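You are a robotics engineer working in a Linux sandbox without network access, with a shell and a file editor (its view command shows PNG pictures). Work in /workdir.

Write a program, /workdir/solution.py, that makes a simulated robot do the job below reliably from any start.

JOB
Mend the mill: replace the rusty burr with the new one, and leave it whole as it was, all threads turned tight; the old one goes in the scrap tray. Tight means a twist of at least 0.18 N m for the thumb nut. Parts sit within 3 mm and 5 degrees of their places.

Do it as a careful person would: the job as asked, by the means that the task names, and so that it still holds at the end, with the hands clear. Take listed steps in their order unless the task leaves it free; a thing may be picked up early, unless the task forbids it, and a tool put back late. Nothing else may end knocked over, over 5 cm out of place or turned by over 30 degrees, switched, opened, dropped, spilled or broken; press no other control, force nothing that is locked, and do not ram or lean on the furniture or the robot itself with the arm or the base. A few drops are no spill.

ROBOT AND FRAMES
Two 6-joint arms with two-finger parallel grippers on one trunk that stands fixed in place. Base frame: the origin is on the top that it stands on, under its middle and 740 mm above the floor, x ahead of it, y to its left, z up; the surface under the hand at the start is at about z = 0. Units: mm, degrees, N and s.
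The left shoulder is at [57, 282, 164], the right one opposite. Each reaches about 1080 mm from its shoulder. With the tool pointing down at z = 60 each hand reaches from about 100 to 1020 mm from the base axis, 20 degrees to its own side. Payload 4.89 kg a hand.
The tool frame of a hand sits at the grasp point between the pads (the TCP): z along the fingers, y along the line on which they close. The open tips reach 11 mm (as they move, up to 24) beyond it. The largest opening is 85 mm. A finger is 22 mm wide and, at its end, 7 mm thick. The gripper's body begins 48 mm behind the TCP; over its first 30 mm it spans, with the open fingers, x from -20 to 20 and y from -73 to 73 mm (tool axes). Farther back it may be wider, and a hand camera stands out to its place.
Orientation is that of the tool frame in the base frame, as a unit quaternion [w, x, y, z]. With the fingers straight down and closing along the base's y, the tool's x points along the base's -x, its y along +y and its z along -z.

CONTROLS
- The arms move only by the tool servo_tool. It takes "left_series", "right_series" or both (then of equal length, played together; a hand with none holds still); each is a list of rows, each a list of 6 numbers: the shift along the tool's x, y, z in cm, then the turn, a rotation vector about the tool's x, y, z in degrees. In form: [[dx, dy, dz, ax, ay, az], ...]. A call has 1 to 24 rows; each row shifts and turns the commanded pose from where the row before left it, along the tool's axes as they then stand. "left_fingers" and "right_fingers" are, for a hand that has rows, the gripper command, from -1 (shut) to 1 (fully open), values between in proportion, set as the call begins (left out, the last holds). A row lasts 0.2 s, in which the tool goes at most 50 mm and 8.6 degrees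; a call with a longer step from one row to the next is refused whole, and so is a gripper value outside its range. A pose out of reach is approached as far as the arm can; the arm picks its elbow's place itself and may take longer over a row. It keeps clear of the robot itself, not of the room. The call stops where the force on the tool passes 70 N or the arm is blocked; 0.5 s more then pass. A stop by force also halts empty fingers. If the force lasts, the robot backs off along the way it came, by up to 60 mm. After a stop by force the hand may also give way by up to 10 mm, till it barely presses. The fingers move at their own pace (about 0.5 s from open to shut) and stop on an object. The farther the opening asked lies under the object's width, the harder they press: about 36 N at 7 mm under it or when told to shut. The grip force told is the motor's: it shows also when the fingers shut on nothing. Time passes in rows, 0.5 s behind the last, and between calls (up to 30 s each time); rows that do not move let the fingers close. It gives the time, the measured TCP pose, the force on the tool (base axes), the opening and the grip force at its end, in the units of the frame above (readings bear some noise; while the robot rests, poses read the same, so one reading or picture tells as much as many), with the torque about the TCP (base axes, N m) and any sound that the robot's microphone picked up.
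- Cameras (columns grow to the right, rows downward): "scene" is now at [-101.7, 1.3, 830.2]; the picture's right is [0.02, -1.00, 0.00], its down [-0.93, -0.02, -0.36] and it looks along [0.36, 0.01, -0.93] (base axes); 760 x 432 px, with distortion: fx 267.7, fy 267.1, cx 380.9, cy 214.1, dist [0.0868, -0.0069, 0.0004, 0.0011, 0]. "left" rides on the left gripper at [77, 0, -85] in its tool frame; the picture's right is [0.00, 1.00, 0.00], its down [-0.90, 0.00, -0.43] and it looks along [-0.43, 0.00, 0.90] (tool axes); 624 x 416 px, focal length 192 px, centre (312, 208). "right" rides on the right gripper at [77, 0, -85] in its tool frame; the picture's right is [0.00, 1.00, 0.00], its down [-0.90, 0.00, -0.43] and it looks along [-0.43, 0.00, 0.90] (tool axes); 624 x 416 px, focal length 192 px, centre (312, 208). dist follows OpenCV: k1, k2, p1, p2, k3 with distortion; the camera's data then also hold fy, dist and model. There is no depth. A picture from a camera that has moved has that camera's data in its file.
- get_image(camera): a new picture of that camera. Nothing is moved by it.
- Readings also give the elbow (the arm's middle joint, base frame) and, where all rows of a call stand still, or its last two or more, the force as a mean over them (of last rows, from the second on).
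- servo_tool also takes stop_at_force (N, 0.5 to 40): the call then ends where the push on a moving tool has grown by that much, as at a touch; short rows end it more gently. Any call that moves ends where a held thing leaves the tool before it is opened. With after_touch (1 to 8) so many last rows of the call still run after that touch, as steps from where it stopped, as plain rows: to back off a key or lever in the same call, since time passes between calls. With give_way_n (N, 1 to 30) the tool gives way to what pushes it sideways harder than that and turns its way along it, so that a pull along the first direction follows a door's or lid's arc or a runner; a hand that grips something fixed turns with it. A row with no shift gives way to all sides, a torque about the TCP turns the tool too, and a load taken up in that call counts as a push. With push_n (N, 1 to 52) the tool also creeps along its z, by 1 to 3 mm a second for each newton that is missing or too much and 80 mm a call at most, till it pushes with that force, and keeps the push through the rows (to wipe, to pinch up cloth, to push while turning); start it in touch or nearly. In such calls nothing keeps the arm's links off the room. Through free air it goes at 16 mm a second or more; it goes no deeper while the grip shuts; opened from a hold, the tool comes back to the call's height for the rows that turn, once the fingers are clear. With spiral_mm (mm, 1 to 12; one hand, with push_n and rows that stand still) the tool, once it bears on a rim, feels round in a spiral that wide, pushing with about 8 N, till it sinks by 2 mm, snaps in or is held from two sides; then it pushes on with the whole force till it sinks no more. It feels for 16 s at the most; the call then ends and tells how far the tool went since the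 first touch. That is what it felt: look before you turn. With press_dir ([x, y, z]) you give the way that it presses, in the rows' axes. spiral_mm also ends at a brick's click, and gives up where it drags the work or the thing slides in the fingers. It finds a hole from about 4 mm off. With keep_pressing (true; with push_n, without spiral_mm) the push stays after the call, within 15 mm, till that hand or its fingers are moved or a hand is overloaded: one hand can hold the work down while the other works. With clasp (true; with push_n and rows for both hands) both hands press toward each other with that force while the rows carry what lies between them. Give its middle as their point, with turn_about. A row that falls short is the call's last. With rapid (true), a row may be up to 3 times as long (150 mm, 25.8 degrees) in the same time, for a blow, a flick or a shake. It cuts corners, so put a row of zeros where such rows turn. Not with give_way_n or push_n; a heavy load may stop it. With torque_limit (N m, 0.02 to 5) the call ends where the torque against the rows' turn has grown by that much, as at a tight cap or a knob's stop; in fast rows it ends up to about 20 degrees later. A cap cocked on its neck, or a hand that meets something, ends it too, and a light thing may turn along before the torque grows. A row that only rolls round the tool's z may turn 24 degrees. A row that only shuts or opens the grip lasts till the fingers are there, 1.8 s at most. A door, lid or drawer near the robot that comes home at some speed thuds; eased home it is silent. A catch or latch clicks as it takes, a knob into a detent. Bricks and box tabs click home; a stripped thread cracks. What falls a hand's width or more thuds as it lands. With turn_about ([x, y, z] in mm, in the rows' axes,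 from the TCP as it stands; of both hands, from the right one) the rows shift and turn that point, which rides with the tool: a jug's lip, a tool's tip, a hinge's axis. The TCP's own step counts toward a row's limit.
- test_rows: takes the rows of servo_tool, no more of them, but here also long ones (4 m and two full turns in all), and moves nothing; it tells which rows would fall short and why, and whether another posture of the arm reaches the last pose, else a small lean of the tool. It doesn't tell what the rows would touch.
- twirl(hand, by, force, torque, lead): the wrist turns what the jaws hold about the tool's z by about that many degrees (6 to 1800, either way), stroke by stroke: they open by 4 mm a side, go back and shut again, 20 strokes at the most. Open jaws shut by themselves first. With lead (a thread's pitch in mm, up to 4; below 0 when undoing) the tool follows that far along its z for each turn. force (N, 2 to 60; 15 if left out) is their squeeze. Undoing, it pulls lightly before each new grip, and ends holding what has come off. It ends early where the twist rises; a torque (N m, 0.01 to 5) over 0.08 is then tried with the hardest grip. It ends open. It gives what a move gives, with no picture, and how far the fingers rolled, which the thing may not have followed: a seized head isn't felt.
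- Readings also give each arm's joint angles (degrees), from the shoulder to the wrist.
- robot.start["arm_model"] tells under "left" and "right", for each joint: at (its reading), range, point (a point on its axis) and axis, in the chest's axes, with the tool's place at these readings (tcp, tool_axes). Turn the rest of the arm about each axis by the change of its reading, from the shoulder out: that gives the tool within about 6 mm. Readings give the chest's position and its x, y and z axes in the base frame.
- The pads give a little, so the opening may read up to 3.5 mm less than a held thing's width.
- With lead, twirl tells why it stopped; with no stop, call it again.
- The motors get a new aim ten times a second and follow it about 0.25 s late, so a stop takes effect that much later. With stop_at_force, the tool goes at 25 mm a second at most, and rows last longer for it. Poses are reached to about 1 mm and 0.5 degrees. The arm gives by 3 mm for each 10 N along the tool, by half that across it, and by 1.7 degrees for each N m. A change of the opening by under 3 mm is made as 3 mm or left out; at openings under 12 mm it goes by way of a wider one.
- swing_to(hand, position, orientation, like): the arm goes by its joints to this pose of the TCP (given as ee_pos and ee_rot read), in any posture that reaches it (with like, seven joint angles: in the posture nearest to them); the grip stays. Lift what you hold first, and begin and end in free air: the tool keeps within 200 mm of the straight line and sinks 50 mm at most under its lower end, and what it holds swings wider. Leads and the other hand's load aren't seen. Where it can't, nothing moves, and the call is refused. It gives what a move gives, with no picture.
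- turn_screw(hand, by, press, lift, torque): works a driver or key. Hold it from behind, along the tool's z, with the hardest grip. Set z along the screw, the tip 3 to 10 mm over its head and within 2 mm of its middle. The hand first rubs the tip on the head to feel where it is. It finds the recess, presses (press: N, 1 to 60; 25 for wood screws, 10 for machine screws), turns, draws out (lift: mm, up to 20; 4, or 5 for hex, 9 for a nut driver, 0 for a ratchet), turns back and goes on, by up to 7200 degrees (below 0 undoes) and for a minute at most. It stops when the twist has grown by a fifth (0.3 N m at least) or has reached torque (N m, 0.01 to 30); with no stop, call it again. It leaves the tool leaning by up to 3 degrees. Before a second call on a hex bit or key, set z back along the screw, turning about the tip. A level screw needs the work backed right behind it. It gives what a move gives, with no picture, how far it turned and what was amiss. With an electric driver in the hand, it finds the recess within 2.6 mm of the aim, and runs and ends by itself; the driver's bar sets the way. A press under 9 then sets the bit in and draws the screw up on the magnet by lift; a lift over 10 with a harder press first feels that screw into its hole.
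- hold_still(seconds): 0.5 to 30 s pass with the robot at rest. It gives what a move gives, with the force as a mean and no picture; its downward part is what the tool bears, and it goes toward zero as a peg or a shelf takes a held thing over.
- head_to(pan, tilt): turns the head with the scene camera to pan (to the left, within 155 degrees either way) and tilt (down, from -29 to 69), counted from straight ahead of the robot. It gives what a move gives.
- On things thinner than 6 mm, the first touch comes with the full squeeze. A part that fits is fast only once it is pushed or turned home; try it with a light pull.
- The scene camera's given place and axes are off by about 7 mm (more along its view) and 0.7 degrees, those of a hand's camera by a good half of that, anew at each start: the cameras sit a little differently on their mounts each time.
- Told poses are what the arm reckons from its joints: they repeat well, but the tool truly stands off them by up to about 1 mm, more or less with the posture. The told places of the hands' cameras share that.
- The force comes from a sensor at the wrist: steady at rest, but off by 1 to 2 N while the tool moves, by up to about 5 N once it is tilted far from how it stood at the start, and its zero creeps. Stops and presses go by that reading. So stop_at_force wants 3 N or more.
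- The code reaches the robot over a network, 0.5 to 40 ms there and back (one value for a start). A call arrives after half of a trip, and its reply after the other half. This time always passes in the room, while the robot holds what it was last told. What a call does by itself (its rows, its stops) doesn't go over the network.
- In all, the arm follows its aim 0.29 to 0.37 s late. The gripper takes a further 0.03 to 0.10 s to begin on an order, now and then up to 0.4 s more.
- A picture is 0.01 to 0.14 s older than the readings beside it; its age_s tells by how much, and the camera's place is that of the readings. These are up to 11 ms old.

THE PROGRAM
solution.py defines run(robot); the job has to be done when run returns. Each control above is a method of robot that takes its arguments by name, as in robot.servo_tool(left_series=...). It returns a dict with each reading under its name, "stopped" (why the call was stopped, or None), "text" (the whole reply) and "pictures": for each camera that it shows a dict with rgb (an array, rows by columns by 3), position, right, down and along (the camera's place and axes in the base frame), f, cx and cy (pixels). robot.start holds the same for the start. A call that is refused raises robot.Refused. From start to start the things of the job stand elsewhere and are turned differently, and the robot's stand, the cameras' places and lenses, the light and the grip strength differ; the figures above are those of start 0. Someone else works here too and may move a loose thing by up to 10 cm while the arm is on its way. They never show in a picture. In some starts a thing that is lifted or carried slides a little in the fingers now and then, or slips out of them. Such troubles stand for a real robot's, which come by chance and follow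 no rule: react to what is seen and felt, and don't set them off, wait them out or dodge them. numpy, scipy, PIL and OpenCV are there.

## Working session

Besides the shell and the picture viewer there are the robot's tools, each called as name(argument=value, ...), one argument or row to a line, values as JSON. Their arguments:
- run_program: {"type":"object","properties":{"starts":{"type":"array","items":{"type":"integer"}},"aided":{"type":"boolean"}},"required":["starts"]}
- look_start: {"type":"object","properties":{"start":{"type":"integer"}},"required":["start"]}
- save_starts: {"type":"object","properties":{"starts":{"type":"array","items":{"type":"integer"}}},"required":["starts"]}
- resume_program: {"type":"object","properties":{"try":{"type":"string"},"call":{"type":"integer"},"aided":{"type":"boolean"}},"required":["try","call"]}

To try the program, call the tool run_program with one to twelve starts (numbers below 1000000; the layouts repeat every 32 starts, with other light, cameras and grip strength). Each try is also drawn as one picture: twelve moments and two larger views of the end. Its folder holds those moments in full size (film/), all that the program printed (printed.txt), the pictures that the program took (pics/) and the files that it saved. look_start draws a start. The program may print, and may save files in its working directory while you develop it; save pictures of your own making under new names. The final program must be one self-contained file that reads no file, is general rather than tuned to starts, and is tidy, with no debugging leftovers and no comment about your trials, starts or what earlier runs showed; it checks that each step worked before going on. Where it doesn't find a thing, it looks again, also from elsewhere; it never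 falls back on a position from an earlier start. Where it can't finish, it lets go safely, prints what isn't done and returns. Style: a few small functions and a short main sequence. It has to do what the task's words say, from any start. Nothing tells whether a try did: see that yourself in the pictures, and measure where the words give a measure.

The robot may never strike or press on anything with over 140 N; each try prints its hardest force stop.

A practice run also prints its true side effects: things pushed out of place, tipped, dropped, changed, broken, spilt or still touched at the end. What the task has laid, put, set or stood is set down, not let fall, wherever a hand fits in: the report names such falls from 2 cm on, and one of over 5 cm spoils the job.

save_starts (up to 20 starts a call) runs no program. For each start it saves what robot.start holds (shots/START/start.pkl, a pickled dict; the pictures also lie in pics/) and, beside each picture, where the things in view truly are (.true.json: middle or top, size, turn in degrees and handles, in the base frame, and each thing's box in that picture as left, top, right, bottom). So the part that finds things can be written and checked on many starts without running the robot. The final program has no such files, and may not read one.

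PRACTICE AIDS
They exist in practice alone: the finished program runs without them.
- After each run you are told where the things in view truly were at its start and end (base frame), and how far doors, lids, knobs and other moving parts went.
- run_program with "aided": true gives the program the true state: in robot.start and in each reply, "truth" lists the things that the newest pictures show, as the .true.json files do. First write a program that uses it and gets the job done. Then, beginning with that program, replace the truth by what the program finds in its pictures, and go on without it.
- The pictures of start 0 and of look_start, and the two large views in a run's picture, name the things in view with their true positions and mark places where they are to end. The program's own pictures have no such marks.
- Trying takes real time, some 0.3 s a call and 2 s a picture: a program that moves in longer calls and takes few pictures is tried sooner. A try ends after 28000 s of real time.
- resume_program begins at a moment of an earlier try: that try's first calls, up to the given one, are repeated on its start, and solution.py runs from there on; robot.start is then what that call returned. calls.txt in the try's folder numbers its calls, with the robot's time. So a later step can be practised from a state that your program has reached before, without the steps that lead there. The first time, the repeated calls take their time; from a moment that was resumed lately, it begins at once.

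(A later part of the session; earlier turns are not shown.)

```bash
cd /workdir && cat build.sh && wc -l src/*.py && cat src/1_geometry.py src/2_vision.py src/3_hand.py
```

```text
#!/bin/bash
cd /workdir
if [ "$1" = final ]; then cat src/[1-8]_*.py > solution.py; else cat src/[1-8]_*.py src/9_dev.py $1 > solution.py; fi
python3 -c "import ast;ast.parse(open('solution.py').read())" && wc -l solution.py
  216 src/1_geometry.py
  189 src/2_vision.py
  137 src/3_hand.py
  145 src/4_things.py
  189 src/5_bench.py
  235 src/6_handling.py
  289 src/7_job.py
   45 src/9_dev.py
 1445 total
"""Mend the mill: take it apart, swap the rusty burr for the new one, and put it together again.

The right hand does the work and finds everything with its camera, by matching models of the parts.
Poses are 4 x 4 matrices in the base frame; lengths are in mm and angles in degrees.
"""
from collections import namedtuple
from itertools import chain, compress, product

import cv2
import numpy as np
from numpy.linalg import inv, norm
from scipy import ndimage
from scipy.spatial.transform import Rotation


# ---------------------------------------------------------------- geometry

def frame(position=(0, 0, 0), yaw=0.0, rotation=None):
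    pose = np.eye(4)
    pose[:3, :3] = Rotation.from_euler("z", yaw, degrees=True).as_matrix() if rotation is None else rotation
    pose[:3, 3] = position
    return pose


def turn(x=0.0, y=0.0, z=0.0):
    return frame(rotation=Rotation.from_rotvec([x, y, z], degrees=True).as_matrix())


def lifted(pose, height):
    return frame((0, 0, height)) @ pose


def apply(pose, points):
    return points @ pose[:3, :3].T + pose[:3, 3]


def unit(vectors):
    return vectors / np.maximum(norm(vectors, axis=-1, keepdims=True), 1e-9)


def heading(pose):
    """The turn of a pose about the vertical, from -120 to 240 as the wrist has it."""
    return (np.degrees(np.arctan2(-pose[0, 1], pose[1, 1])) + 120) % 360 - 120


def tilt(pose):
    return np.degrees(np.arccos(np.clip(pose[2, 2], -1, 1)))


def offset(start, end):
    """The shift and the rotation vector that lead from one pose to another."""
    rotation = Rotation.from_matrix(end[:3, :3] @ start[:3, :3].T)
    return np.r_[end[:3, 3] - start[:3, 3], rotation.as_rotvec(degrees=True)]


def nudged(pose, step):
    return frame(pose[:3, 3] + step[:3], rotation=(turn(*step[3:]) @ pose)[:3, :3])


def at_height(pose, height):
    return lifted(pose, height - pose[2, 3])


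def spun(pose, angle):
    return nudged(pose, (0, 0, 0, 0, 0, angle))


def downward(position, yaw):
    """The tool pointing straight down, with its camera on the side away from yaw."""
    return frame(position, yaw) @ turn(y=180)


def between(start, goal, step, angle=8.4):
    """Evenly spaced poses from one to another, by a turn about the vertical that the wrist can make."""
    swing = heading(goal) - heading(start)
    change = offset(start, spun(goal, -swing))
    count = int(max(norm(change[:3]) / step, (abs(swing) + norm(change[3:])) / angle)) + 1
    return np.array([spun(nudged(start, change * share), swing * share) for share in np.linspace(0, 1, count + 1)])


# ---------------------------------------------------------------- shapes

def circle(radius, corners=32):
    angle = np.arange(corners) * 2 * np.pi / corners
    return radius * np.c_[np.cos(angle), np.sin(angle)]


def box(half_x, half_y):
    return np.array([[1.0, 1], [-1, 1], [-1, -1], [1, -1]]) * [half_x, half_y]


def rounded(half_x, half_y, radius):
    arcs = circle(radius, 12)[np.add.outer([0, 3, 6, 9], range(4)).ravel() % 12]
    return np.repeat(box(half_x - radius, half_y - radius), 4, axis=0) + arcs


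def solid(outline, heights, colour="iron", scales=1.0, at=(0, 0)):
    """A convex body, given as rings of one outline at rising heights."""
    scales = np.broadcast_to(scales, len(heights))
    return np.array([np.c_[outline * s + at, np.full(len(outline), z)] for z, s in zip(heights, scales)]), colour


def hole(outline, height, facing=1, at=(0, 0)):
    """The rim of a hole in a level face."""
    return np.c_[outline + at, np.full(len(outline), height)], [0, 0, 40 * facing]


# Bounds on log(red / green), log(green / blue) and log brightness, each counted from the table's.
COLOURS = {
    "table": ((-0.1, -0.1, -1.2), (0.11, 0.17, 0.6)),
    "iron": ((0, -0.05, -4), (0.5, 0.5, -0.85)),
    "steel": ((0.11, 0.02, -1.3), (0.38, 0.45, 1)),
    "brass": ((0.1, 0.68, -3), (0.75, 4, 1)),
    "wood": ((0.22, 0.3, -1.1), (0.45, 0.63, 1)),
    "rust": ((0.52, 0.28, -2), (0.92, 0.8, 1)),
    "red": ((0.55, -0.1, -3), (4, 0.8, 1)),
    "blue": ((-0.7, -1, -3), (0.06, -0.18, 1)),
}


class Shape:
    """Convex solids and hole rims, sampled along their edges."""

    def __init__(self, solids, holes=(), spacing=2.5):
        edges, self.hulls = [], []
        for rings, colour in solids:
            ahead = np.roll(rings, -1, axis=1)
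            sides = unit(np.cross(ahead[:-1] - rings[:-1], rings[1:] - rings[:-1]))
            up = np.tile([0.0, 0, 1], (1, rings.shape[1], 1))
            faces = np.concatenate([-up, sides, up]) * np.r_[40, np.diff(rings[:, 0, 2]), 40][:, None, None]
            level = np.concatenate([rings, ahead, faces[:-1], faces[1:]], 2)
            rising = np.concatenate([rings[:-1], rings[1:], 20 * sides, 20 * np.roll(sides, 1, axis=1)], 2)
            rows = np.concatenate([level, rising]).reshape(-1, 12)
            edges.append(np.c_[rows, np.tile([*rings.mean((0, 1)), list(COLOURS).index(colour)], (len(rows), 1))])
            normals = np.vstack([sides.reshape(-1, 3), [[0, 0, -1], [0, 0, 1]]])
            self.hulls.append((normals, (rings.reshape(-1, 3) @ normals.T).max(0)))
        for ring, facing in holes:
            edges.append(np.c_[ring, np.roll(ring, -1, axis=0), np.tile([*facing, 0, 0, 0, 0, 0, 0, -1], (len(ring), 1))])
        edges = np.vstack(edges)
        counts = np.maximum(1, np.round(norm(edges[:, 3:6] - edges[:, :3], axis=1) / spacing)).astype(int)
        share = np.concatenate([(np.arange(n) + 0.5) / n for n in counts])[:, None]
        start, end, self.left, self.right, core, colour = np.hsplit(np.repeat(edges, counts, axis=0), [3, 6, 9, 12, 15])
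        self.points, self.tangents = start + share * (end - start), unit(end - start)
        self.inner, self.colour = 0.75 * self.points + 0.25 * core, colour[:, 0].astype(int)
        self.sharp = (unit(self.left) * unit(self.right)).sum(1) < 0.5
        self.middle = (self.points.min(0) + self.points.max(0)) / 2
        self.radius = norm(self.points - self.middle, axis=1).max()
        self.sparse = self.points[np.unique(self.points // 10, axis=0, return_index=True)[1]]

    def distance(self, points):
        """How far points lie outside the shape, at least."""
        distance = norm(points - self.middle, axis=-1) - self.radius
        near = distance < 80
        distance[near] = np.min([(points[near] @ normals.T - offsets).max(-1) for normals, offsets in self.hulls], axis=0)
        return distance

    def lowest(self, pose):
        return (self.points @ pose[2, :3]).min() + pose[2, 3]

    def hides(self, eye, points, margin):
        """Which points cannot be seen from the eye."""
        near = norm(np.cross(unit(points - eye), self.middle - eye), axis=1) < self.radius + 2
        hidden, rays = np.zeros(len(points), bool), points[near] - eye
        for normals, offsets in self.hulls:
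            rate = rays @ normals.T + 1e-9
            meet = (offsets + margin - normals @ eye) / rate
            hidden[near] |= np.where(rate < 0, meet, 0).max(1, initial=0) < np.where(rate > 0, meet, 1).min(1, initial=1)
        return hidden

    def seen_edges(self, eye):
        """The samples on the silhouette, and on creases between faces that both show wide enough."""
        sight = (eye - self.points) / ((eye - self.points) ** 2).sum(1, keepdims=True)
        left, right = (self.left * sight).sum(1), (self.right * sight).sum(1)
        index = np.flatnonzero(((left > 0) != (right > 0)) | (self.sharp & (np.minimum(left, right) > 0.02)))
        return index[~self.hides(eye, self.points[index], -0.2)]


def burr_shape(colour):
    return Shape([solid(rounded(23, 23, 7.1), (0, 22), colour)], [hole(circle(17.4, 40), 22), hole(circle(14), 0, -1)])


def finger_reach(opening):
    """How far the finger tips lie beyond the TCP."""
    return np.sqrt(57.15 ** 2 - (opening / 2 - 4.93) ** 2) - 32.5


def gripper_shape(opening):
    tip, solids = finger_reach(opening), [solid(box(20, 73), (-120, -48))]
    for side in (1, -1):
        solids.append(solid(box(11.2, 4), (tip - 40, tip), at=(0, side * (opening / 2 + 4))))
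        solids.append(solid(box(15, 24), (-60, tip - 38), at=(0, side * (opening / 2 + 23))))
    return Shape(solids, spacing=6)


HALF_FLANGE = np.array([[14.9, -28.3], [72, -12.3], [78, -7.3], [78, 7.3], [72, 12.3], [14.9, 28.3]])
BODY = Shape([solid(rounded(95, 60, 11), (0, 9.4)), solid(box(82, 47.7), (9.4, 61.5)),
              solid(rounded(85.5, 50.6, 4), (61.5, 77.7)), solid(rounded(83.4, 49, 6.9), (77.7, 84))]
             + [solid(circle(9, 12), (84, 100), at=(x, 0)) for x in (66, -66)]
             + [solid(circle(3, 8), (100, 115), "steel", at=(x, 0)) for x in (66, -66)], spacing=4)
SHAFT = Shape([solid(circle(6.1, 16), (100, 150.7), "steel"), solid(circle(5.3, 6), (150.7, 162), "steel")], spacing=1.2)
HOPPER = Shape([solid(np.vstack([HALF_FLANGE, -HALF_FLANGE]), (0, 3), "red"),
                solid(circle(1, 48), (3, 23.3, 42), "red", (21.8, 30.15, 30.15))],
               [hole(circle(26.4, 48), 42)] + [hole(circle(3.5, 12), z, facing, (x, 0))
                                               for x in (66, -66) for z, facing in ((3, 1), (0, -1))])
NUT = Shape([solid(circle(8.5, 24), (0, 6.3), "brass"), solid(circle(12.1), (6.3, 20), "brass")],
            [hole(circle(3.1, 12), 20), hole(circle(3.1, 12), 0, -1)], spacing=2)
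CRANK = Shape([solid(circle(12), (0, 16.3)), solid(box(42.5, 6.9), (0, 3.7), at=(42.5, 0)),
               solid(circle(1), (3.7, 16.3, 29.2, 36), "wood", (6.9, 12.1, 12.3, 6.4), (75.2, 0))])
BLOCK = Shape([solid(rounded(49.4, 37.2, 7.2), (0, 20), "wood")], spacing=4)
TRAY = Shape([solid(rounded(59.6, 49.6, 9.3), (0, 4), "blue")]
             + [solid(box(52, 1.5), (4, 28), "blue", at=(0, y)) for y in (48.1, -48.1)]
             + [solid(box(1.5, 42), (4, 28), "blue", at=(x, 0)) for x in (58.1, -58.1)], spacing=4)
ARM_BASE, IDLE_BASE = np.array([60.0, -420.0]), np.array([60.0, 420.0])
# The head's post, the idle arm's base and shoulder, and the shelf on the wall.
FIXTURES = Shape([solid(circle(42, 12), (0, 500)), solid(circle(75, 12), (0, 235), at=IDLE_BASE),
                  solid(box(70, 100), (95, 235), at=(20, 320)), solid(box(200, 900), (550, 950), at=(625, 0))], spacing=50)


# ---------------------------------------------------------------- pictures

# Expected errors of a pose (x, y, z and turns about them) when it is fitted to pictures.
FLAT = (5, 5, 0.02, 0.005, 0.005, 5)
FREE = (5, 5, 5, 5, 5, 5)
HELD = (0.2, 0.2, 3, 1, 1, 4)
DIRECTIONS = 12


def chroma(rgb):
    logs = np.log(cv2.GaussianBlur(rgb, (0, 0), 0.6) + 8)
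    return np.dstack([logs[..., 0] - logs[..., 1], logs[..., 1] - logs[..., 2], logs.max(2)])


def salience(slope, level):
    """How surely a change of colour at this brightness is an edge, from 0 to 1."""
    return slope ** 2 / (slope ** 2 + (0.1 * (level + 60)) ** 2)


class Lens:
    """What is learnt about the hand camera: the error of its mount, and the table's colour in it."""

    def __init__(self, picture):
        colours = chroma(picture["rgb"].astype(np.float32))[20:220, 150:470].reshape(-1, 3)
        lit = (colours[:, 2] > np.median(colours[:, 2])) & (colours[:, 0] < np.percentile(colours[:, 0], 60))
        self.table, self.correction = np.median(colours[lit], axis=0), np.eye(4)


class View:
    """A picture of the hand camera, with maps of its colours and edge directions."""

    def __init__(self, picture, lens, tool, opening):
        self.lens, self.tool, self.gripper = lens, tool, gripper_shape(opening)
        self.rgb = picture["rgb"].astype(np.float32)
        self.focus, self.centre = picture["f"], np.array([picture["cx"], picture["cy"]]) - 0.5
        self.size = np.array(self.rgb.shape[1::-1])
        axes = Rotation.from_matrix(np.array([picture["right"], picture["down"], picture["along"]]).T)
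        self.told = frame(picture["position"], rotation=axes.as_matrix())
        colours = chroma(self.rgb) - lens.table
        inside = [np.minimum(colours - low, high - colours) * [12, 12, 4] + 0.5 for low, high in COLOURS.values()]
        self.colours = np.clip(np.min(inside, axis=3), 0, 1).astype(np.float16)
        self.glare = 0.7 * (self.rgb[..., :2].min(2) > 240).astype(np.float16)
        soft = cv2.GaussianBlur(self.rgb, (0, 0), 0.6)
        dx, dy = cv2.Sobel(soft, -1, 1, 0, scale=0.2), cv2.Sobel(soft, -1, 0, 1, scale=0.2)
        slope = np.hypot(norm(dx, axis=2), norm(dy, axis=2))
        double = np.arctan2(2 * (dx * dy).sum(2), (dx * dx - dy * dy).sum(2))
        strength = salience(slope, norm(soft, axis=2)) * (slope >= 0.6 * cv2.dilate(slope, np.ones((3, 3))))
        maps = [strength * (0.5 + 0.5 * np.cos(double - 2 * np.pi * k / DIRECTIONS)) ** 6 for k in range(DIRECTIONS)]
        self.edges = np.array([cv2.GaussianBlur(cv2.dilate(m, np.ones((2, 2))), (0, 0), 0.8) for m in maps], np.float16)

    def camera(self):
        return self.told @ self.lens.correction

    def project(self, points):
        local = apply(inv(self.camera()).astype(points.dtype), points)
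        return local[..., :2] * (self.focus / np.maximum(local[..., 2:], 1.0)) + self.centre.astype(points.dtype)

    def sample(self, maps, layer, points):
        pixels = (self.project(points) + 0.5).astype(np.int32)
        column, row = np.clip(pixels[..., 0], 0, self.size[0] - 1), np.clip(pixels[..., 1], 0, self.size[1] - 1)
        return maps.ravel().take((layer * self.size[1] + row) * self.size[0] + column).astype(np.float32)

    def colour(self, name, points):
        return self.sample(self.colours, list(COLOURS).index(name), points)

    def clear(self, points, others=()):
        """Which points lie in the picture, hidden neither by the gripper nor by other things."""
        pixels, eye = self.project(points), self.camera()[:3, 3]
        clear = ((pixels > 3) & (pixels < self.size - 4)).all(1)
        nearer = points + 2 * unit(eye - points)
        for shape, pose in [(self.gripper, self.tool), *others]:
            back = inv(pose)
            clear[clear] = ~shape.hides(apply(back, eye), apply(back, nearer[clear]), 0.7)
        return clear

    def ground(self, points):
        """Where the lines of sight through points meet the table."""
        eye = self.camera()[:3, 3]
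        return eye + (points - eye) * eye[2] / np.maximum(eye[2] - points[:, 2:], 1)

    def outline(self, shape, pose, others=(), most=1000):
        """The edge samples that should show: their numbers, places, pixels and normals in the picture."""
        index = shape.seen_edges(apply(inv(pose), self.camera()[:3, 3]))
        index = index[::len(index) // most + 1]
        index = index[self.clear(apply(pose, shape.points[index]), others)]
        points = apply(pose, shape.points[index])
        pixels = self.project(points)
        along = self.project(points + shape.tangents[index] @ pose[:3, :3].T) - pixels
        return index, points, pixels, unit(along)[:, ::-1] * [1, -1]

    def edge_offsets(self, pixels, normals, reach):
        """How far along each normal the nearest clear edge lies, and how clear it is."""
        steps = np.arange(-reach - 1.5, reach + 1.6, 0.5)
        profile = 0
        for shift in (-0.8, 0, 0.8):
            at = (pixels + shift * normals[:, ::-1] * [1, -1])[:, None] + steps[:, None] * normals[:, None]
            profile = profile + cv2.remap(self.rgb, at.astype(np.float32), None, cv2.INTER_CUBIC) / 3
        slope = norm(profile[:, 3:] - profile[:, :-3], axis=2)
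        level = norm(profile[:, 3:] + profile[:, :-3], axis=2)[:, 1:-1] / 2
        before, peak, after = slope[:, :-2], slope[:, 1:-1], slope[:, 2:]
        place = steps[2:-3] + 0.25 + np.clip(0.25 * (after - before) / np.maximum(2 * peak - before - after, 1e-6), -1, 1)
        strength = np.where((peak >= before) & (peak > after), salience(peak, level), 0)
        best = np.arange(len(pixels)), (strength * np.exp(-0.5 * (place / reach) ** 2)).argmax(1)
        return place[best], strength[best]

    def equations(self, shape, pose, others, reach):
        """Weighted edge offsets, and how they depend on a step of the thing and on one of the camera."""
        index, points, pixels, normals = self.outline(shape, pose, others)
        if not len(index):
            return np.zeros((0, 13))
        offsets, strength = self.edge_offsets(pixels, normals, reach)
        rates = np.stack([((self.project(points + step) - pixels) * normals).sum(1) / 0.01 for step in np.eye(3) * 0.01], 1)
        camera = self.camera()
        turning = [np.radians(np.cross(points - origin[:3, 3], rates)) for origin in (pose, camera)]
        rows = np.c_[rates, turning[0], -rates @ camera[:3, :3], -turning[1] @ camera[:3, :3], offsets]
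        return rows * (np.sqrt(strength) / (1 + (offsets / (0.35 * reach)) ** 2))[:, None]


def fit(shape, pose, views, others=(), errors=FLAT, reaches=(3, 3, 2, 2, 1.5, 1.5, 1.5)):
    """Refines a pose so that the shape's edges lie on those of the pictures."""
    prior, stiffness = pose, 1 / np.square(errors)
    for reach in reaches:
        rows = np.vstack([view.equations(shape, pose, others, reach) for view in views])
        rates = rows[:, :6]
        wanted = rates.T @ rows[:, 12] + stiffness * offset(pose, prior)
        pose = nudged(pose, np.linalg.solve(rates.T @ rates + np.diag(stiffness), wanted))
    return pose


def match(shape, pose, views, others=()):
    """How well edges and colours bear out a pose, from 0 to 1."""
    edges, colours = [np.zeros(4)], [np.zeros(1)]
    for view in views:
        index, _, pixels, normals = view.outline(shape, pose, others)
        if len(index):
            offsets, strength = view.edge_offsets(pixels, normals, 1.5)
            edges.append(strength * np.exp(-0.5 * (offsets / 0.6) ** 2))
            index = index[shape.colour[index] >= 0]
            inner = apply(pose, shape.inner[index])
            colours.append(np.maximum(view.sample(view.colours, shape.colour[index], inner), view.sample(view.glare, 0, inner)))
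    return np.concatenate(edges).mean() * min(1.0, 0.3 + np.concatenate(colours).mean())


def sweep(shape, poses, views, others, reach, step, rises=0):
    """Shifts each pose over a grid, and gives the best shift of each, the likeliest first. Coarse grids go by colour alone."""
    line = np.arange(-(reach // step), reach // step + 1) * step
    shifts = np.stack(np.meshgrid(line, line, rises), -1).reshape(-1, 1, 3).astype(np.float32)
    found = []
    for pose in poses:
        edges, colours = [np.zeros((len(shifts), 4))], [np.zeros((len(shifts), 1))]
        for view in views:
            index, points, _, normals = view.outline(shape, pose, others, 90)
            if step <= 3:
                direction = np.round(np.arctan2(normals[:, 1], normals[:, 0]) / np.pi * DIRECTIONS).astype(int) % DIRECTIONS
                edges.append(view.sample(view.edges, direction, points.astype(np.float32) + shifts))
            index = index[shape.colour[index] >= 0][::3 if step <= 3 else 1]
            inner = apply(pose, shape.inner[index]).astype(np.float32)
            colours.append(view.sample(view.colours, shape.colour[index], inner + shifts))
        scores = np.hstack(colours).mean(1)
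        if step <= 3:
            scores = np.hstack(edges).mean(1) * np.minimum(1, 0.3 + scores)
        scores *= shape.lowest(pose) + shifts[:, 0, 2] > -step - 1
        found.append((scores.max(), frame(shifts[scores.argmax(), 0]) @ pose))
    return [pose for _, pose in sorted(found, key=lambda item: -item[0])]


def best_fit(shape, poses, views, others=(), errors=FLAT):
    fitted = [fit(shape, pose, views, others, errors) for pose in poses]
    return max(((match(shape, pose, views, others), pose) for pose in fitted), key=lambda item: item[0])


def calibrate(lens, shapes, views, poses):
    """Finds the error of the camera's mount from views of one assembly, each with its apparent pose."""
    lateral = np.vstack([np.c_[np.eye(2), -view.camera()[:2, :3] @ inv(view.told)[:3, :3] @ view.tool[:3, :2]] for view in views])
    solution = np.linalg.lstsq(lateral, np.concatenate([pose[:2, 3] for pose in poses]), rcond=None)[0]
    lens.correction = frame(inv(views[0].told)[:3, :3] @ views[0].tool[:3, :2] @ solution[2:])
    yaw = heading(poses[0]) + np.median([offset(poses[0], pose)[5] for pose in poses])
    pose = frame((*solution[:2], 0), yaw)
    stiffness = 1 / np.square([*FLAT, 4, 4, 4, 0.4, 0.4, 0.4])
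    for reach in (5, 5, 4, 4, 3, 3, 2, 2, 1.5, 1.5, 1.5):
        placed = [(shape, pose @ seat) for shape, seat in shapes]
        rows = np.vstack([view.equations(*placed[i], placed[:i] + placed[i + 1:], reach) for view in views for i in (0, 1)])
        rates = rows[:, :12]
        wanted = rates.T @ rows[:, 12] - stiffness * np.r_[np.zeros(6), offset(np.eye(4), lens.correction)]
        step = np.linalg.solve(rates.T @ rates + np.diag(stiffness), wanted)
        pose, lens.correction = nudged(pose, step[:6] * [1, 1, 0, 0, 0, 1]), nudged(lens.correction, step[6:])
    return pose


# ---------------------------------------------------------------- the hand

STILL = [[0.0] * 6]
GIVE = np.array([0.012, 0.012, 0.025])  # cm for each N
UPPER_ARM, FOREARM = 425, 392


class Failure(Exception):
    """The job cannot go on."""


class Mishap(Exception):
    """A step went wrong, and is worth another attempt."""


def rows_along(poses):
    steps = [offset(np.eye(4), inv(before) @ after) for before, after in zip(poses, poses[1:])]
    return [(step / [10, 10, 10, 1, 1, 1]).tolist() for step in steps]


def crossing(start, goal, level, farthest=np.inf):
    """The stops on a level way from over one pose to over another. The tool crosses upright, and may keep near the robot."""
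    upright = [downward((min(pose[0, 3], farthest), pose[1, 3], level), heading(pose)) for pose in (start, goal)]
    return [at_height(start, level), *upright, at_height(goal, level)]


def roll(angle):
    """Rows that turn the downward tool about the vertical."""
    count = int(abs(angle) / 23.9) + 1
    return [[0, 0, 0, 0, 0, -angle / count]] * count


def rise(height):
    return [[0, 0, -height / 10, 0, 0, 0]]


class Hand:
    """One arm. It keeps track of the commanded pose (aim), from which rows are counted."""

    def __init__(self, robot, side):
        self.robot, self.side, self.reply = robot, side, robot.start
        self.aim, self.load, self.free_force = self.pose(), None, self.read("force")

    def read(self, name):
        return np.array(self.reply[f"{self.side}_{name}"], float)

    def pose(self):
        return frame(self.read("ee_pos"), rotation=Rotation.from_quat(np.roll(self.read("ee_rot"), -1)).as_matrix())

    def play(self, rows, opening=None, **options):
        """Plays rows, and tells whether they were stopped."""
        options[f"{self.side}_series"] = np.array(rows, float).tolist()
        if opening is not None:
            options[f"{self.side}_fingers"] = opening / 42.5 - 1
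        start, self.reply = self.aim[:3, 3], self.robot.servo_tool(**options)
        for row in rows:
            self.aim = self.aim @ frame(10 * np.array(row[:3])) @ turn(*row[3:])
        stopped, way = self.reply["stopped"], unit(self.aim[:3, 3] - start)
        if stopped and "row's line" in stopped:
            self.aim = frame(start + way * (way @ (self.read("ee_pos") - start)), rotation=self.aim[:3, :3])
        elif stopped or "push_n" in options or "out of reach" in self.reply["text"] or not self.is_at(self.aim):
            self.aim = self.pose()
        if self.load and self.read("width") < 14:
            part, self.load = self.load, None
            part.pose = self.pose() @ part.held
            raise Mishap(f"the {part.name} slipped out of the fingers")
        return bool(stopped)

    def is_at(self, pose):
        return np.abs(offset(self.pose(), pose)).max() < 3.5

    def move(self, goal, opening=None, step=40, **options):
        rows = rows_along(between(self.aim, goal, step)) + STILL
        return any(self.play(rows[first:first + 24], opening, **options) for first in range(0, len(rows), 24))

    def arrive(self, goal, opening=None, step=40):
        """Moves through free air, makes good what that misses by, and tells whether the hand is there."""
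        for _ in range(2):
            if np.abs(offset(self.aim, goal)).max() > 0.1 and self.move(goal, opening, step):
                break
        self.free_force = self.read("force")
        return self.is_at(goal)

    def bear(self, push):
        """Shifts the tool a little, until it pushes on what it holds with a force given in its own axes."""
        self.play(STILL * 3)
        for _ in range(4):
            missing = push + (self.read("mean force") - self.free_force) @ self.aim[:3, :3]
            if np.abs(missing).max() < 0.6:
                break
            self.play([[*(missing * GIVE), 0, 0, 0]] + STILL * 3)

    def grip(self, opening):
        self.play(STILL * 2, opening)
        return self.read("width")

    def reaches(self, goal):
        """Whether the arm can go to a pose from above, the last of the way along the fingers."""
        back = goal @ frame((0, 0, -55))
        stops = [self.aim, *crossing(self.aim, back, max(self.aim[2, 3], 220)), back, goal]
        rows = sum((rows_along(between(*leg, 45)) for leg in zip(stops, stops[1:], (300, 300, 200, 300, 45, 30))), [])
        return "every row" in self.robot.test_rows(**{f"{self.side}_series": rows})["text"]


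def placed_balls(poses, balls):
    """Balls (centre and radius) that ride with a pose, for each of many poses."""
    centres = balls[:, :3] @ poses[:, :3, :3].transpose(0, 2, 1) + poses[:, None, :3, 3]
    return np.dstack([centres, np.broadcast_to(balls[:, 3], centres.shape[:2])])


def finger_balls(opening):
    tip, half = finger_reach(opening), opening / 2
    balls = [(x, half + 3.5, tip - depth, 3.5) for x in (-9, 0, 9) for depth in (3.5, 12, 21)]
    linkage = np.linspace((0, half + 21, tip - 49, 14), (0, 57 + half / 8, -64 - half / 2, 16), 4)
    balls = np.vstack([balls, (0, half + 10, tip - 34, 11), (0, half + 4, tip - 58, 20), (0, 32, -80, 20), linkage])
    return np.vstack([balls, balls * [1, -1, 1, 1]])


def hand_balls(tools, opening):
    """The right hand with its camera, wrist and forearm as balls, for each of many tool poses."""
    body = [(0, 0, -z, radius) for z, radius in ((72, 22), (112, 42), (135, 45), (165, 46), (200, 48))]
    body += [(45, 0, -115, 22), (77, 0, -95, 28)]
    wrist = tools[:, :3, 3] - 242 * tools[:, :3, 2]
    outward = wrist[:, :2] - ARM_BASE
    plane = np.arctan2(outward[:, 1], outward[:, 0]) - np.arcsin(134 / np.maximum(norm(outward, axis=1), 135))
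    across = np.c_[-np.sin(plane), np.cos(plane), 0 * plane]
    housing = wrist + 100 * unit(np.cross(across, tools[:, :3, 2]))
    end = housing - 127 * across
    inward = np.r_[ARM_BASE, 163] - end
    span = norm(inward, axis=1, keepdims=True)
    bend = np.arccos(np.clip((span ** 2 + FOREARM ** 2 - UPPER_ARM ** 2) / (2 * span * FOREARM), -1, 1))
    forearm = unit(inward) * np.cos(bend) + unit(np.cross(across, inward)) * np.sin(bend)
    joints = np.stack([wrist, housing, housing - 64 * across] + [end + length * forearm for length in range(0, 301, 60)], 1)
    joints = np.dstack([joints, np.broadcast_to([52] * 4 + [46] * 5, joints.shape[:2])])
    return np.hstack([placed_balls(tools, np.vstack([finger_balls(opening), body])), joints])
```

```bash
cd /workdir && cat src/4_things.py src/5_bench.py
```

```text
# ---------------------------------------------------------------- things and space

class Thing:
    """Something on the table. Its colour gathers round its waist, and it looks the same after a turn by period."""

    def __init__(self, name, shape, colour, waist, size, period):
        self.name, self.shape, self.colour, self.period = name, shape, colour, period
        self.waist, self.size = np.array(waist, float), size
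        self.pose, self.mounted = None, False


class Part(Thing):
    """A loose part of the mill.

    seat: its pose on the mill; entry: how far above that it begins to engage; force: the push that seats it.
    grip: the TCP's height above its foot, the opening to approach with, and its width in the fingers.
    yaws: the turns of the hand against it with which it can be fitted; flips: those with which it can be tipped over.
    """

    def __init__(self, looks, seat, entry, force, grip, yaws, flips):
        super().__init__(*looks)
        self.seat, self.entry, self.force, self.yaws, self.flips = seat, entry, force, yaws, flips
        self.grip_height, self.opening, self.width = grip
        self.held, self.parked = None, False


def new_burr(name, colour):
    looks = name, burr_shape(colour), colour, (0, 0, 11), 40, 90
    return Part(looks, frame((0, 0, 78)), 12, 6, (37, 64, 46.1), range(0, 360, 90), range(0, 360, 90))


def new_nut(x):
    looks = "thumb nut", NUT, "brass", (0, 0, 13), 22, 0
    return Part(looks, frame((x, 0, 104)), 9, 5, (29, 42, 25.6), range(0, 360, 30), range(0, 360, 15))


def new_hopper():
    looks = "hopper", HOPPER, "red", (0, 0, 32), 50, 180
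    return Part(looks, frame((0, 0, 100)), 22, 6, (38.3, 78, 60.1), (0, 180, 25, -25, 155, 205), (90, 270))


def new_crank():
    looks = "crank", CRANK, "wood", (75.2, 0, 23), 24, 360
    return Part(looks, frame((0, 0, 147.4)), 19, 12, (25.6, 42, 23.2), (0, 25, -25, 50, -50), (90, 270))


CELL, TALLEST = 8, 275
GRID = np.mgrid[0:560:CELL, -440:520:CELL, CELL / 2:290:CELL].transpose(1, 2, 3, 0)


class Space:
    """How far it is to the things that have no model.

    All counts as filled until a picture shows it empty, but tall things, like standing cards, lean away from the robot.
    """

    def __init__(self):
        self.empty, self.field = np.zeros(GRID.shape[:3], bool), None

    def carve(self, views, known):
        for shape, pose in known:
            self.empty[~self.empty] = shape.distance(apply(inv(pose), GRID[~self.empty])) < CELL
        for view in views:
            points = GRID[~self.empty]
            explained = (view.colour("table", points) > 0.5) | ~view.clear(view.ground(points), known)
            self.empty[~self.empty] = explained & view.clear(points, known) & (points[:, 2] < view.camera()[2, 3])
        filled = np.logical_and.accumulate(~self.empty, axis=2)
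        footprint = ndimage.binary_opening(filled[..., 0], np.ones((2, 2)))
        depth = CELL * ndimage.maximum_filter1d(footprint.cumsum(0), 9, axis=1)
        filled &= GRID[..., 2] < (footprint * (15 + 2.9 * depth))[..., None]
        outside, inside = ndimage.distance_transform_edt(~filled), ndimage.distance_transform_edt(filled)
        self.field = CELL * np.where(filled, 0.5 - inside, outside - 0.5)

    def distance(self, points):
        cells = np.moveaxis((points - GRID[0, 0, 0]) / CELL, -1, 0)
        return np.maximum(ndimage.map_coordinates(self.field, cells, order=1, mode="nearest"), points[..., 2] - TALLEST)


def colour_peaks(thing, views, others, weight, space=None):
    """The places of the grid at which the pictures agree best on the thing's colour, the likeliest first.

    Given the space, a colour counts for less where something else lies behind that may have it.
    """
    points, total, count = GRID[weight > 0], 0, 0.5
    for view in views:
        seen, ground = view.clear(points, others), view.ground(points)
        trust = np.where(view.clear(ground, others) & (space.distance(ground) > 0), 1, 0.35) if space else 1
        total, count = total + seen * trust * view.colour(thing.colour, points), count + seen
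    share = np.zeros(weight.shape)
    share[weight > 0] = (total / count) ** 2
    share = weight * ndimage.gaussian_filter(share, thing.size / CELL / 3, mode="constant")
    peaks = (share == ndimage.maximum_filter(share, 2 * thing.size // CELL + 1)) & (share > 0.02 * share.max())
    return list(GRID[peaks][np.argsort(-share[peaks])])


def fit_standing(thing, place, views, others):
    """The best pose of a thing that stands upright with its foot near a place."""
    poses = [frame(place, yaw) for yaw in range(0, thing.period, 6)]
    return best_fit(thing.shape, sweep(thing.shape, poses, views, others, 36, 3)[:4], views, others)


def on_table(part, pose):
    return lifted(pose, -part.shape.lowest(pose))


def overflow(part, pose, views):
    """How much of a part's colour shows just outside its outline."""
    beyond, shares = 1.5 * part.shape.points - 0.5 * part.shape.inner, []
    for view in views:
        eye = apply(inv(pose), view.camera()[:3, 3])
        shares.append(view.colour(part.colour, apply(pose, beyond[~part.shape.hides(eye, 2 * beyond - eye, 1)])))
    return np.concatenate(shares).mean()


def unburied(part, pose, others):
    """From 1 down to 0, as more of a part would lie inside the table or other things."""
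    points = apply(pose, part.shape.points[::3])
    inside = [shape.distance(apply(inv(place), points)) < -7 for shape, place in others]
    return (1 - np.any(inside + [points[:, 2] < -3.5], axis=0).mean()) ** 3


def fit_lying(part, place, views, others, pitch):
    """The best pose of a part that lies any way up near a place, with its x axis sloping by about the pitch."""
    shape, starts = part.shape, []
    for side, slope in product(range(0, 360 if part.period == 360 else 181, 30), {pitch, -pitch}):
        yaws = range(0, 360 if side % 180 or pitch else max(part.period, 1), 10 if part.period else 15)
        poses = [frame(place, yaw) @ turn(y=slope) @ turn(x=side) @ frame(-part.waist) for yaw in yaws]
        rough = sweep(shape, poses, views, others, 1.1 * part.size, part.size / 12 + 2, range(-28, 37, 4))[:6 if pitch else None]
        if not pitch:
            rough += sweep(shape, [on_table(part, pose) for pose in poses], views, others, 1.1 * part.size, 2)[:6]
        starts += sweep(shape, rough, views, others, 6, 1.5, (-6, -4, -2, 0, 2, 4))[:2 if pitch else 3]

    def merit(pose):
        return match(shape, pose, views, others) * (1 - overflow(part, pose, views)) * unburied(part, pose, others)

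    steps = np.vstack([np.zeros(6), np.eye(6), -np.eye(6)]) * [2, 2, 3, 6, 6, 4]
    for scale in (2, 1, 1, 0):
        pose = max((fit(shape, start, views, others, FREE) for start in starts), key=merit)
        starts = [nudged(pose @ frame(part.waist), scale * step) @ frame(-part.waist) for step in steps]
    if abs(tilt(pose) - 90) > 82:
        pose = frame(apply(pose, shape.middle), heading(pose)) @ turn(y=180 * (tilt(pose) > 90)) @ frame(-shape.middle)
    score, pose = best_fit(shape, [on_table(part, pose) if shape.lowest(pose) < 3 else pose], views, others)
    return score * unburied(part, pose, others), pose


# ---------------------------------------------------------------- seeing and moving about

SURE = 0.3
STATIONS = [downward((240, 60, 340), 0), downward((330, -170, 300), 0), downward((220, 200, 300), 180),
            downward((240, -100, 340), 120), downward((200, 160, 340), 60)]


class Bench:
    """The right hand, and all that is known of the things on the table."""

    def __init__(self, robot):
        self.robot, self.hand = robot, Hand(robot, "right")
        self.lens, self.space, self.missed = None, Space(), []
        self.mill = Thing("mill", BODY, "iron", (0, 0, 60), 90, 180)
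        self.shaft = Thing("shaft", SHAFT, "steel", (0, 0, 156), 10, 60)
        self.tray = Thing("scrap tray", TRAY, "blue", (0, 0, 12), 80, 180)
        self.block = Thing("block", BLOCK, "wood", (0, 0, 20), 60, 180)
        self.crank, self.hopper, self.nuts = new_crank(), new_hopper(), [new_nut(66), new_nut(-66)]
        self.rusty, self.new = new_burr("rusty burr", "rust"), new_burr("new burr", "steel")
        self.things = [self.mill, self.shaft, self.tray, self.block, self.crank, self.hopper, *self.nuts, self.rusty, self.new]

    def others(self, *skipped):
        known = [thing for thing in self.things if thing.pose is not None and thing not in skipped]
        return [(FIXTURES, np.eye(4))] + [(thing.shape, thing.pose) for thing in known]

    def look(self):
        picture = self.robot.get_image(camera="right")["pictures"]["right"]
        self.lens, self.hand.aim = self.lens or Lens(picture), self.hand.pose()
        if self.hand.load:
            self.hand.load.pose = self.hand.pose() @ self.hand.load.held
        return View(picture, self.lens, self.hand.pose(), float(self.hand.read("width")))

    def crowding(self, balls, margin, *skipped):
        """For each set of balls, a cost for coming nearer than the margin to things, and a steeper one for meeting them."""
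        centres, radii = balls[..., :3], balls[..., 3]
        gaps = np.min([shape.distance(apply(inv(pose), centres)) for shape, pose in self.others(*skipped)], axis=0)
        sure, unsure = radii - gaps, radii - self.space.distance(centres)
        terms = (1, sure + margin), (10, sure - 0.5), (0.3, unsure + margin), (radii / 20, unsure - 6), (20, radii - centres[..., 2])
        return sum(weight * np.maximum(depth, 0) for weight, depth in terms).sum(-1)

    def moving_balls(self, tools, opening):
        """The hand and its load as balls."""
        balls, part = hand_balls(tools, opening), self.hand.load
        if part:
            points = apply(part.held, part.shape.sparse)
            balls = np.hstack([balls, placed_balls(tools, np.c_[points, np.full(len(points), -0.6)])])
        return balls

    def clear_level(self, stops, lowest):
        """The best height for the hand and its load to pass through these stops, and what it costs."""
        tools, options = np.vstack([between(*leg, 12) for leg in zip(stops, stops[1:])]), []
        for level in lowest + np.arange(0, max(300 - lowest, 1), 10):
            balls = self.moving_balls(np.array([at_height(tool, level) for tool in tools]), self.hand.read("width"))
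            low = np.maximum(14 + balls[..., 3] - balls[..., 2], 0).sum()
            cost = self.crowding(balls, 14, self.hand.load).sum() + low
            options.append((cost + 0.2 * level, level))
            if cost < 1:
                break
        return min(options)

    def travel(self, goal, opening=None):
        """Goes up, across and down to a pose, and tells whether the hand got there."""
        hand = self.hand
        for lowest in (0, 240):
            start, lowest = hand.aim, max(lowest, hand.aim[2, 3], goal[2, 3])
            ways = {farthest: self.clear_level(crossing(start, goal, 0, farthest), lowest) for farthest in (np.inf, 250)}
            farthest = min(ways, key=lambda farthest: ways[farthest][0] + 15 * (farthest < np.inf))
            stops = crossing(start, goal, ways[farthest][1], farthest)
            if all(hand.is_at(stop) or hand.arrive(stop, opening if i > 1 else None) for i, stop in enumerate(stops)):
                return hand.arrive(goal, opening, 25)
        return False

    def look_around(self, place, height):
        """Takes pictures of a place from three sides, and follows the things near it that were pushed aside."""
        centre, views = np.clip(place[:2], (125, -330), (410, 420)), []
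        for base, room in ((ARM_BASE, 300), (IDLE_BASE, 180)):
            centre = base + unit(centre - base) * max(norm(centre - base), room)
        for yaw in (-50, 65, 180) if heading(self.hand.aim) < 65 else (180, 65, -50):
            stations = [downward((x, centre[1], 0), yaw) for x in np.arange(centre[0], min(centre[0] - 1, 240), -25)]
            levels = np.array([self.clear_level([station, station], height) for station in stations])
            best = np.argmin(levels[:, 0] + 6 * np.arange(len(stations)))
            self.travel(at_height(stations[best], levels[best, 1]))
            views.append(self.look())
        for thing in self.things:
            standing = thing.pose is not None and not thing.mounted and thing is not self.hand.load
            if standing and norm(thing.pose[:2, 3] - centre) < 100 + thing.shape.radius:
                self.track(thing, views, 36)
        return views

    def note(self, thing, pose):
        """Takes a new pose of a thing. What is mounted on the mill goes with it."""
        if thing is self.mill:
            for rider in self.things:
                if rider.mounted:
                    rider.pose = pose @ inv(thing.pose) @ rider.pose
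        thing.pose = pose

    def track(self, thing, views, reach=10):
        """Measures a thing near where it is expected, and tells whether it is there."""
        others, step = self.others(thing), 1 + reach // 16
        turned = [spun(thing.pose, angle) for angle in (range(-9 * step, 10 * step, 3) if thing.period else [0])]
        starts = [thing.pose] + sweep(thing.shape, turned, views, others, reach, step)[:2]
        score, pose = best_fit(thing.shape, starts, views, others)
        if score > SURE:
            self.note(thing, pose)
        return score > SURE

    def find_stack(self, stack, views):
        """Finds things that stand squarely on each other at known heights, by the colour of the first."""
        (first, height), others = stack[0], self.others()
        layer = GRID[..., 2] // CELL == (height + first.waist[2]) // CELL
        for extra in [None, *STATIONS[2:]]:
            if extra is not None:
                self.hand.move(at_height(self.hand.aim, 340))
                self.hand.move(extra)
                views = [*views[:2], self.look()]
            best = 0, []
            for place in colour_peaks(first, views, others, layer)[:4]:
                pose = fit_standing(first, (*place[:2], height), views, others)[1]
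                placed = [(thing.shape, at_height(pose, z)) for thing, z in stack]
                fits = [best_fit(shape, [start], views, others + placed[:i] + placed[i + 1:])
                        for i, (shape, start) in enumerate(placed)]
                best = max(best, (np.mean([score for score, _ in fits]), fits), key=lambda item: item[0])
            if best[0] > 0.24:
                for (thing, _), (_, pose) in zip(stack, best[1]):
                    thing.pose = pose
                return
        raise Failure(f"the {stack[-1][0].name} was not found")

    def find_moved(self, thing):
        """Looks for the mill or the tray round the place where it stood."""
        last = thing.pose
        others = self.others(thing, *(rider for rider in self.things if rider.mounted))
        for height in (240, 300):
            views = self.look_around(last[:3, 3], height)
            places = last[:3, 3] + np.mgrid[-72:73:72, -72:73:72, 0:1].reshape(3, -1).T
            score, pose = max((fit_standing(thing, place, views, others) for place in places), key=lambda item: item[0])
            if score > SURE:
                return self.note(thing, nearest_alike(pose, last, thing.period))
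        raise Failure(f"the {thing.name} was not found")

    def likelihood(self, part, place):
        """For each cell of the grid, how likely a part that was lost at a place has come to rest there."""
        gap = np.min([GRID[..., 2]] + [shape.distance(apply(inv(pose), GRID)) for shape, pose in self.others(part)[1:]], axis=0)
        possible = (gap > 2) & (gap < 50) & (self.space.distance(GRID) > -16)
        return possible * (0.1 + 1 / (1 + (norm(GRID[..., :2] - place[:2], axis=-1) / 70) ** 2))

    def sightings(self, part, last):
        """Goes to the likely places of a lost part one by one, and gives the best fit at each."""
        tried = []
        for station in [last, *STATIONS[:3]]:
            views = self.look_around(station[:3, 3], 220)
            others, weight = self.others(), self.likelihood(part, apply(last, part.waist))
            places = colour_peaks(part, views, others, weight, self.space)[:3]
            if best_fit(part.shape, [last], views, others, FREE)[0] > SURE:
                places.insert(0, apply(last, part.waist))
            for place in places:
                if all(norm(place - other) > 12 for other in tried):
                    tried.append(place)
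                    close, others = self.look_around(place, place[2] + 80), self.others()
                    near = colour_peaks(part, close, others, weight * (norm(GRID - place, axis=-1) < 30), self.space)
                    for pitch in (0, 25, 50, 75) if part.period > 90 else (0,):
                        score, pose = fit_lying(part, [*near, place][0], close, others, pitch)
                        yield score, pose
                        if score < 0.14 and pitch == 0:
                            break

    def find_loose(self, part):
        """Looks for a part that fell or was moved, first round the place where it was last known."""
        last, best, found = part.pose, SURE, None
        part.pose, part.mounted, part.parked = None, False, False
        self.travel(at_height(self.hand.aim, max(self.hand.aim[2, 3], 200)))
        self.hand.grip(85)
        for score, pose in self.sightings(part, last):
            if score > best and (score > 0.5 or self.space.distance(apply(pose, part.waist[None])) > -14):
                best, found = score, pose
            if best > 0.38:
                break
        if found is None:
            raise Failure(f"the {part.name} was not found")
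        part.pose = nearest_alike(found, last, part.period)


def nearest_alike(pose, wanted, period):
    """Of the poses in which a thing looks the same, the one that is turned least from the wanted."""
    alike = [pose @ turn(z=angle) for angle in range(0, 360, period or 5)]
    return max(alike, key=lambda other: (other[:3, :3] * wanted[:3, :3]).sum())
```

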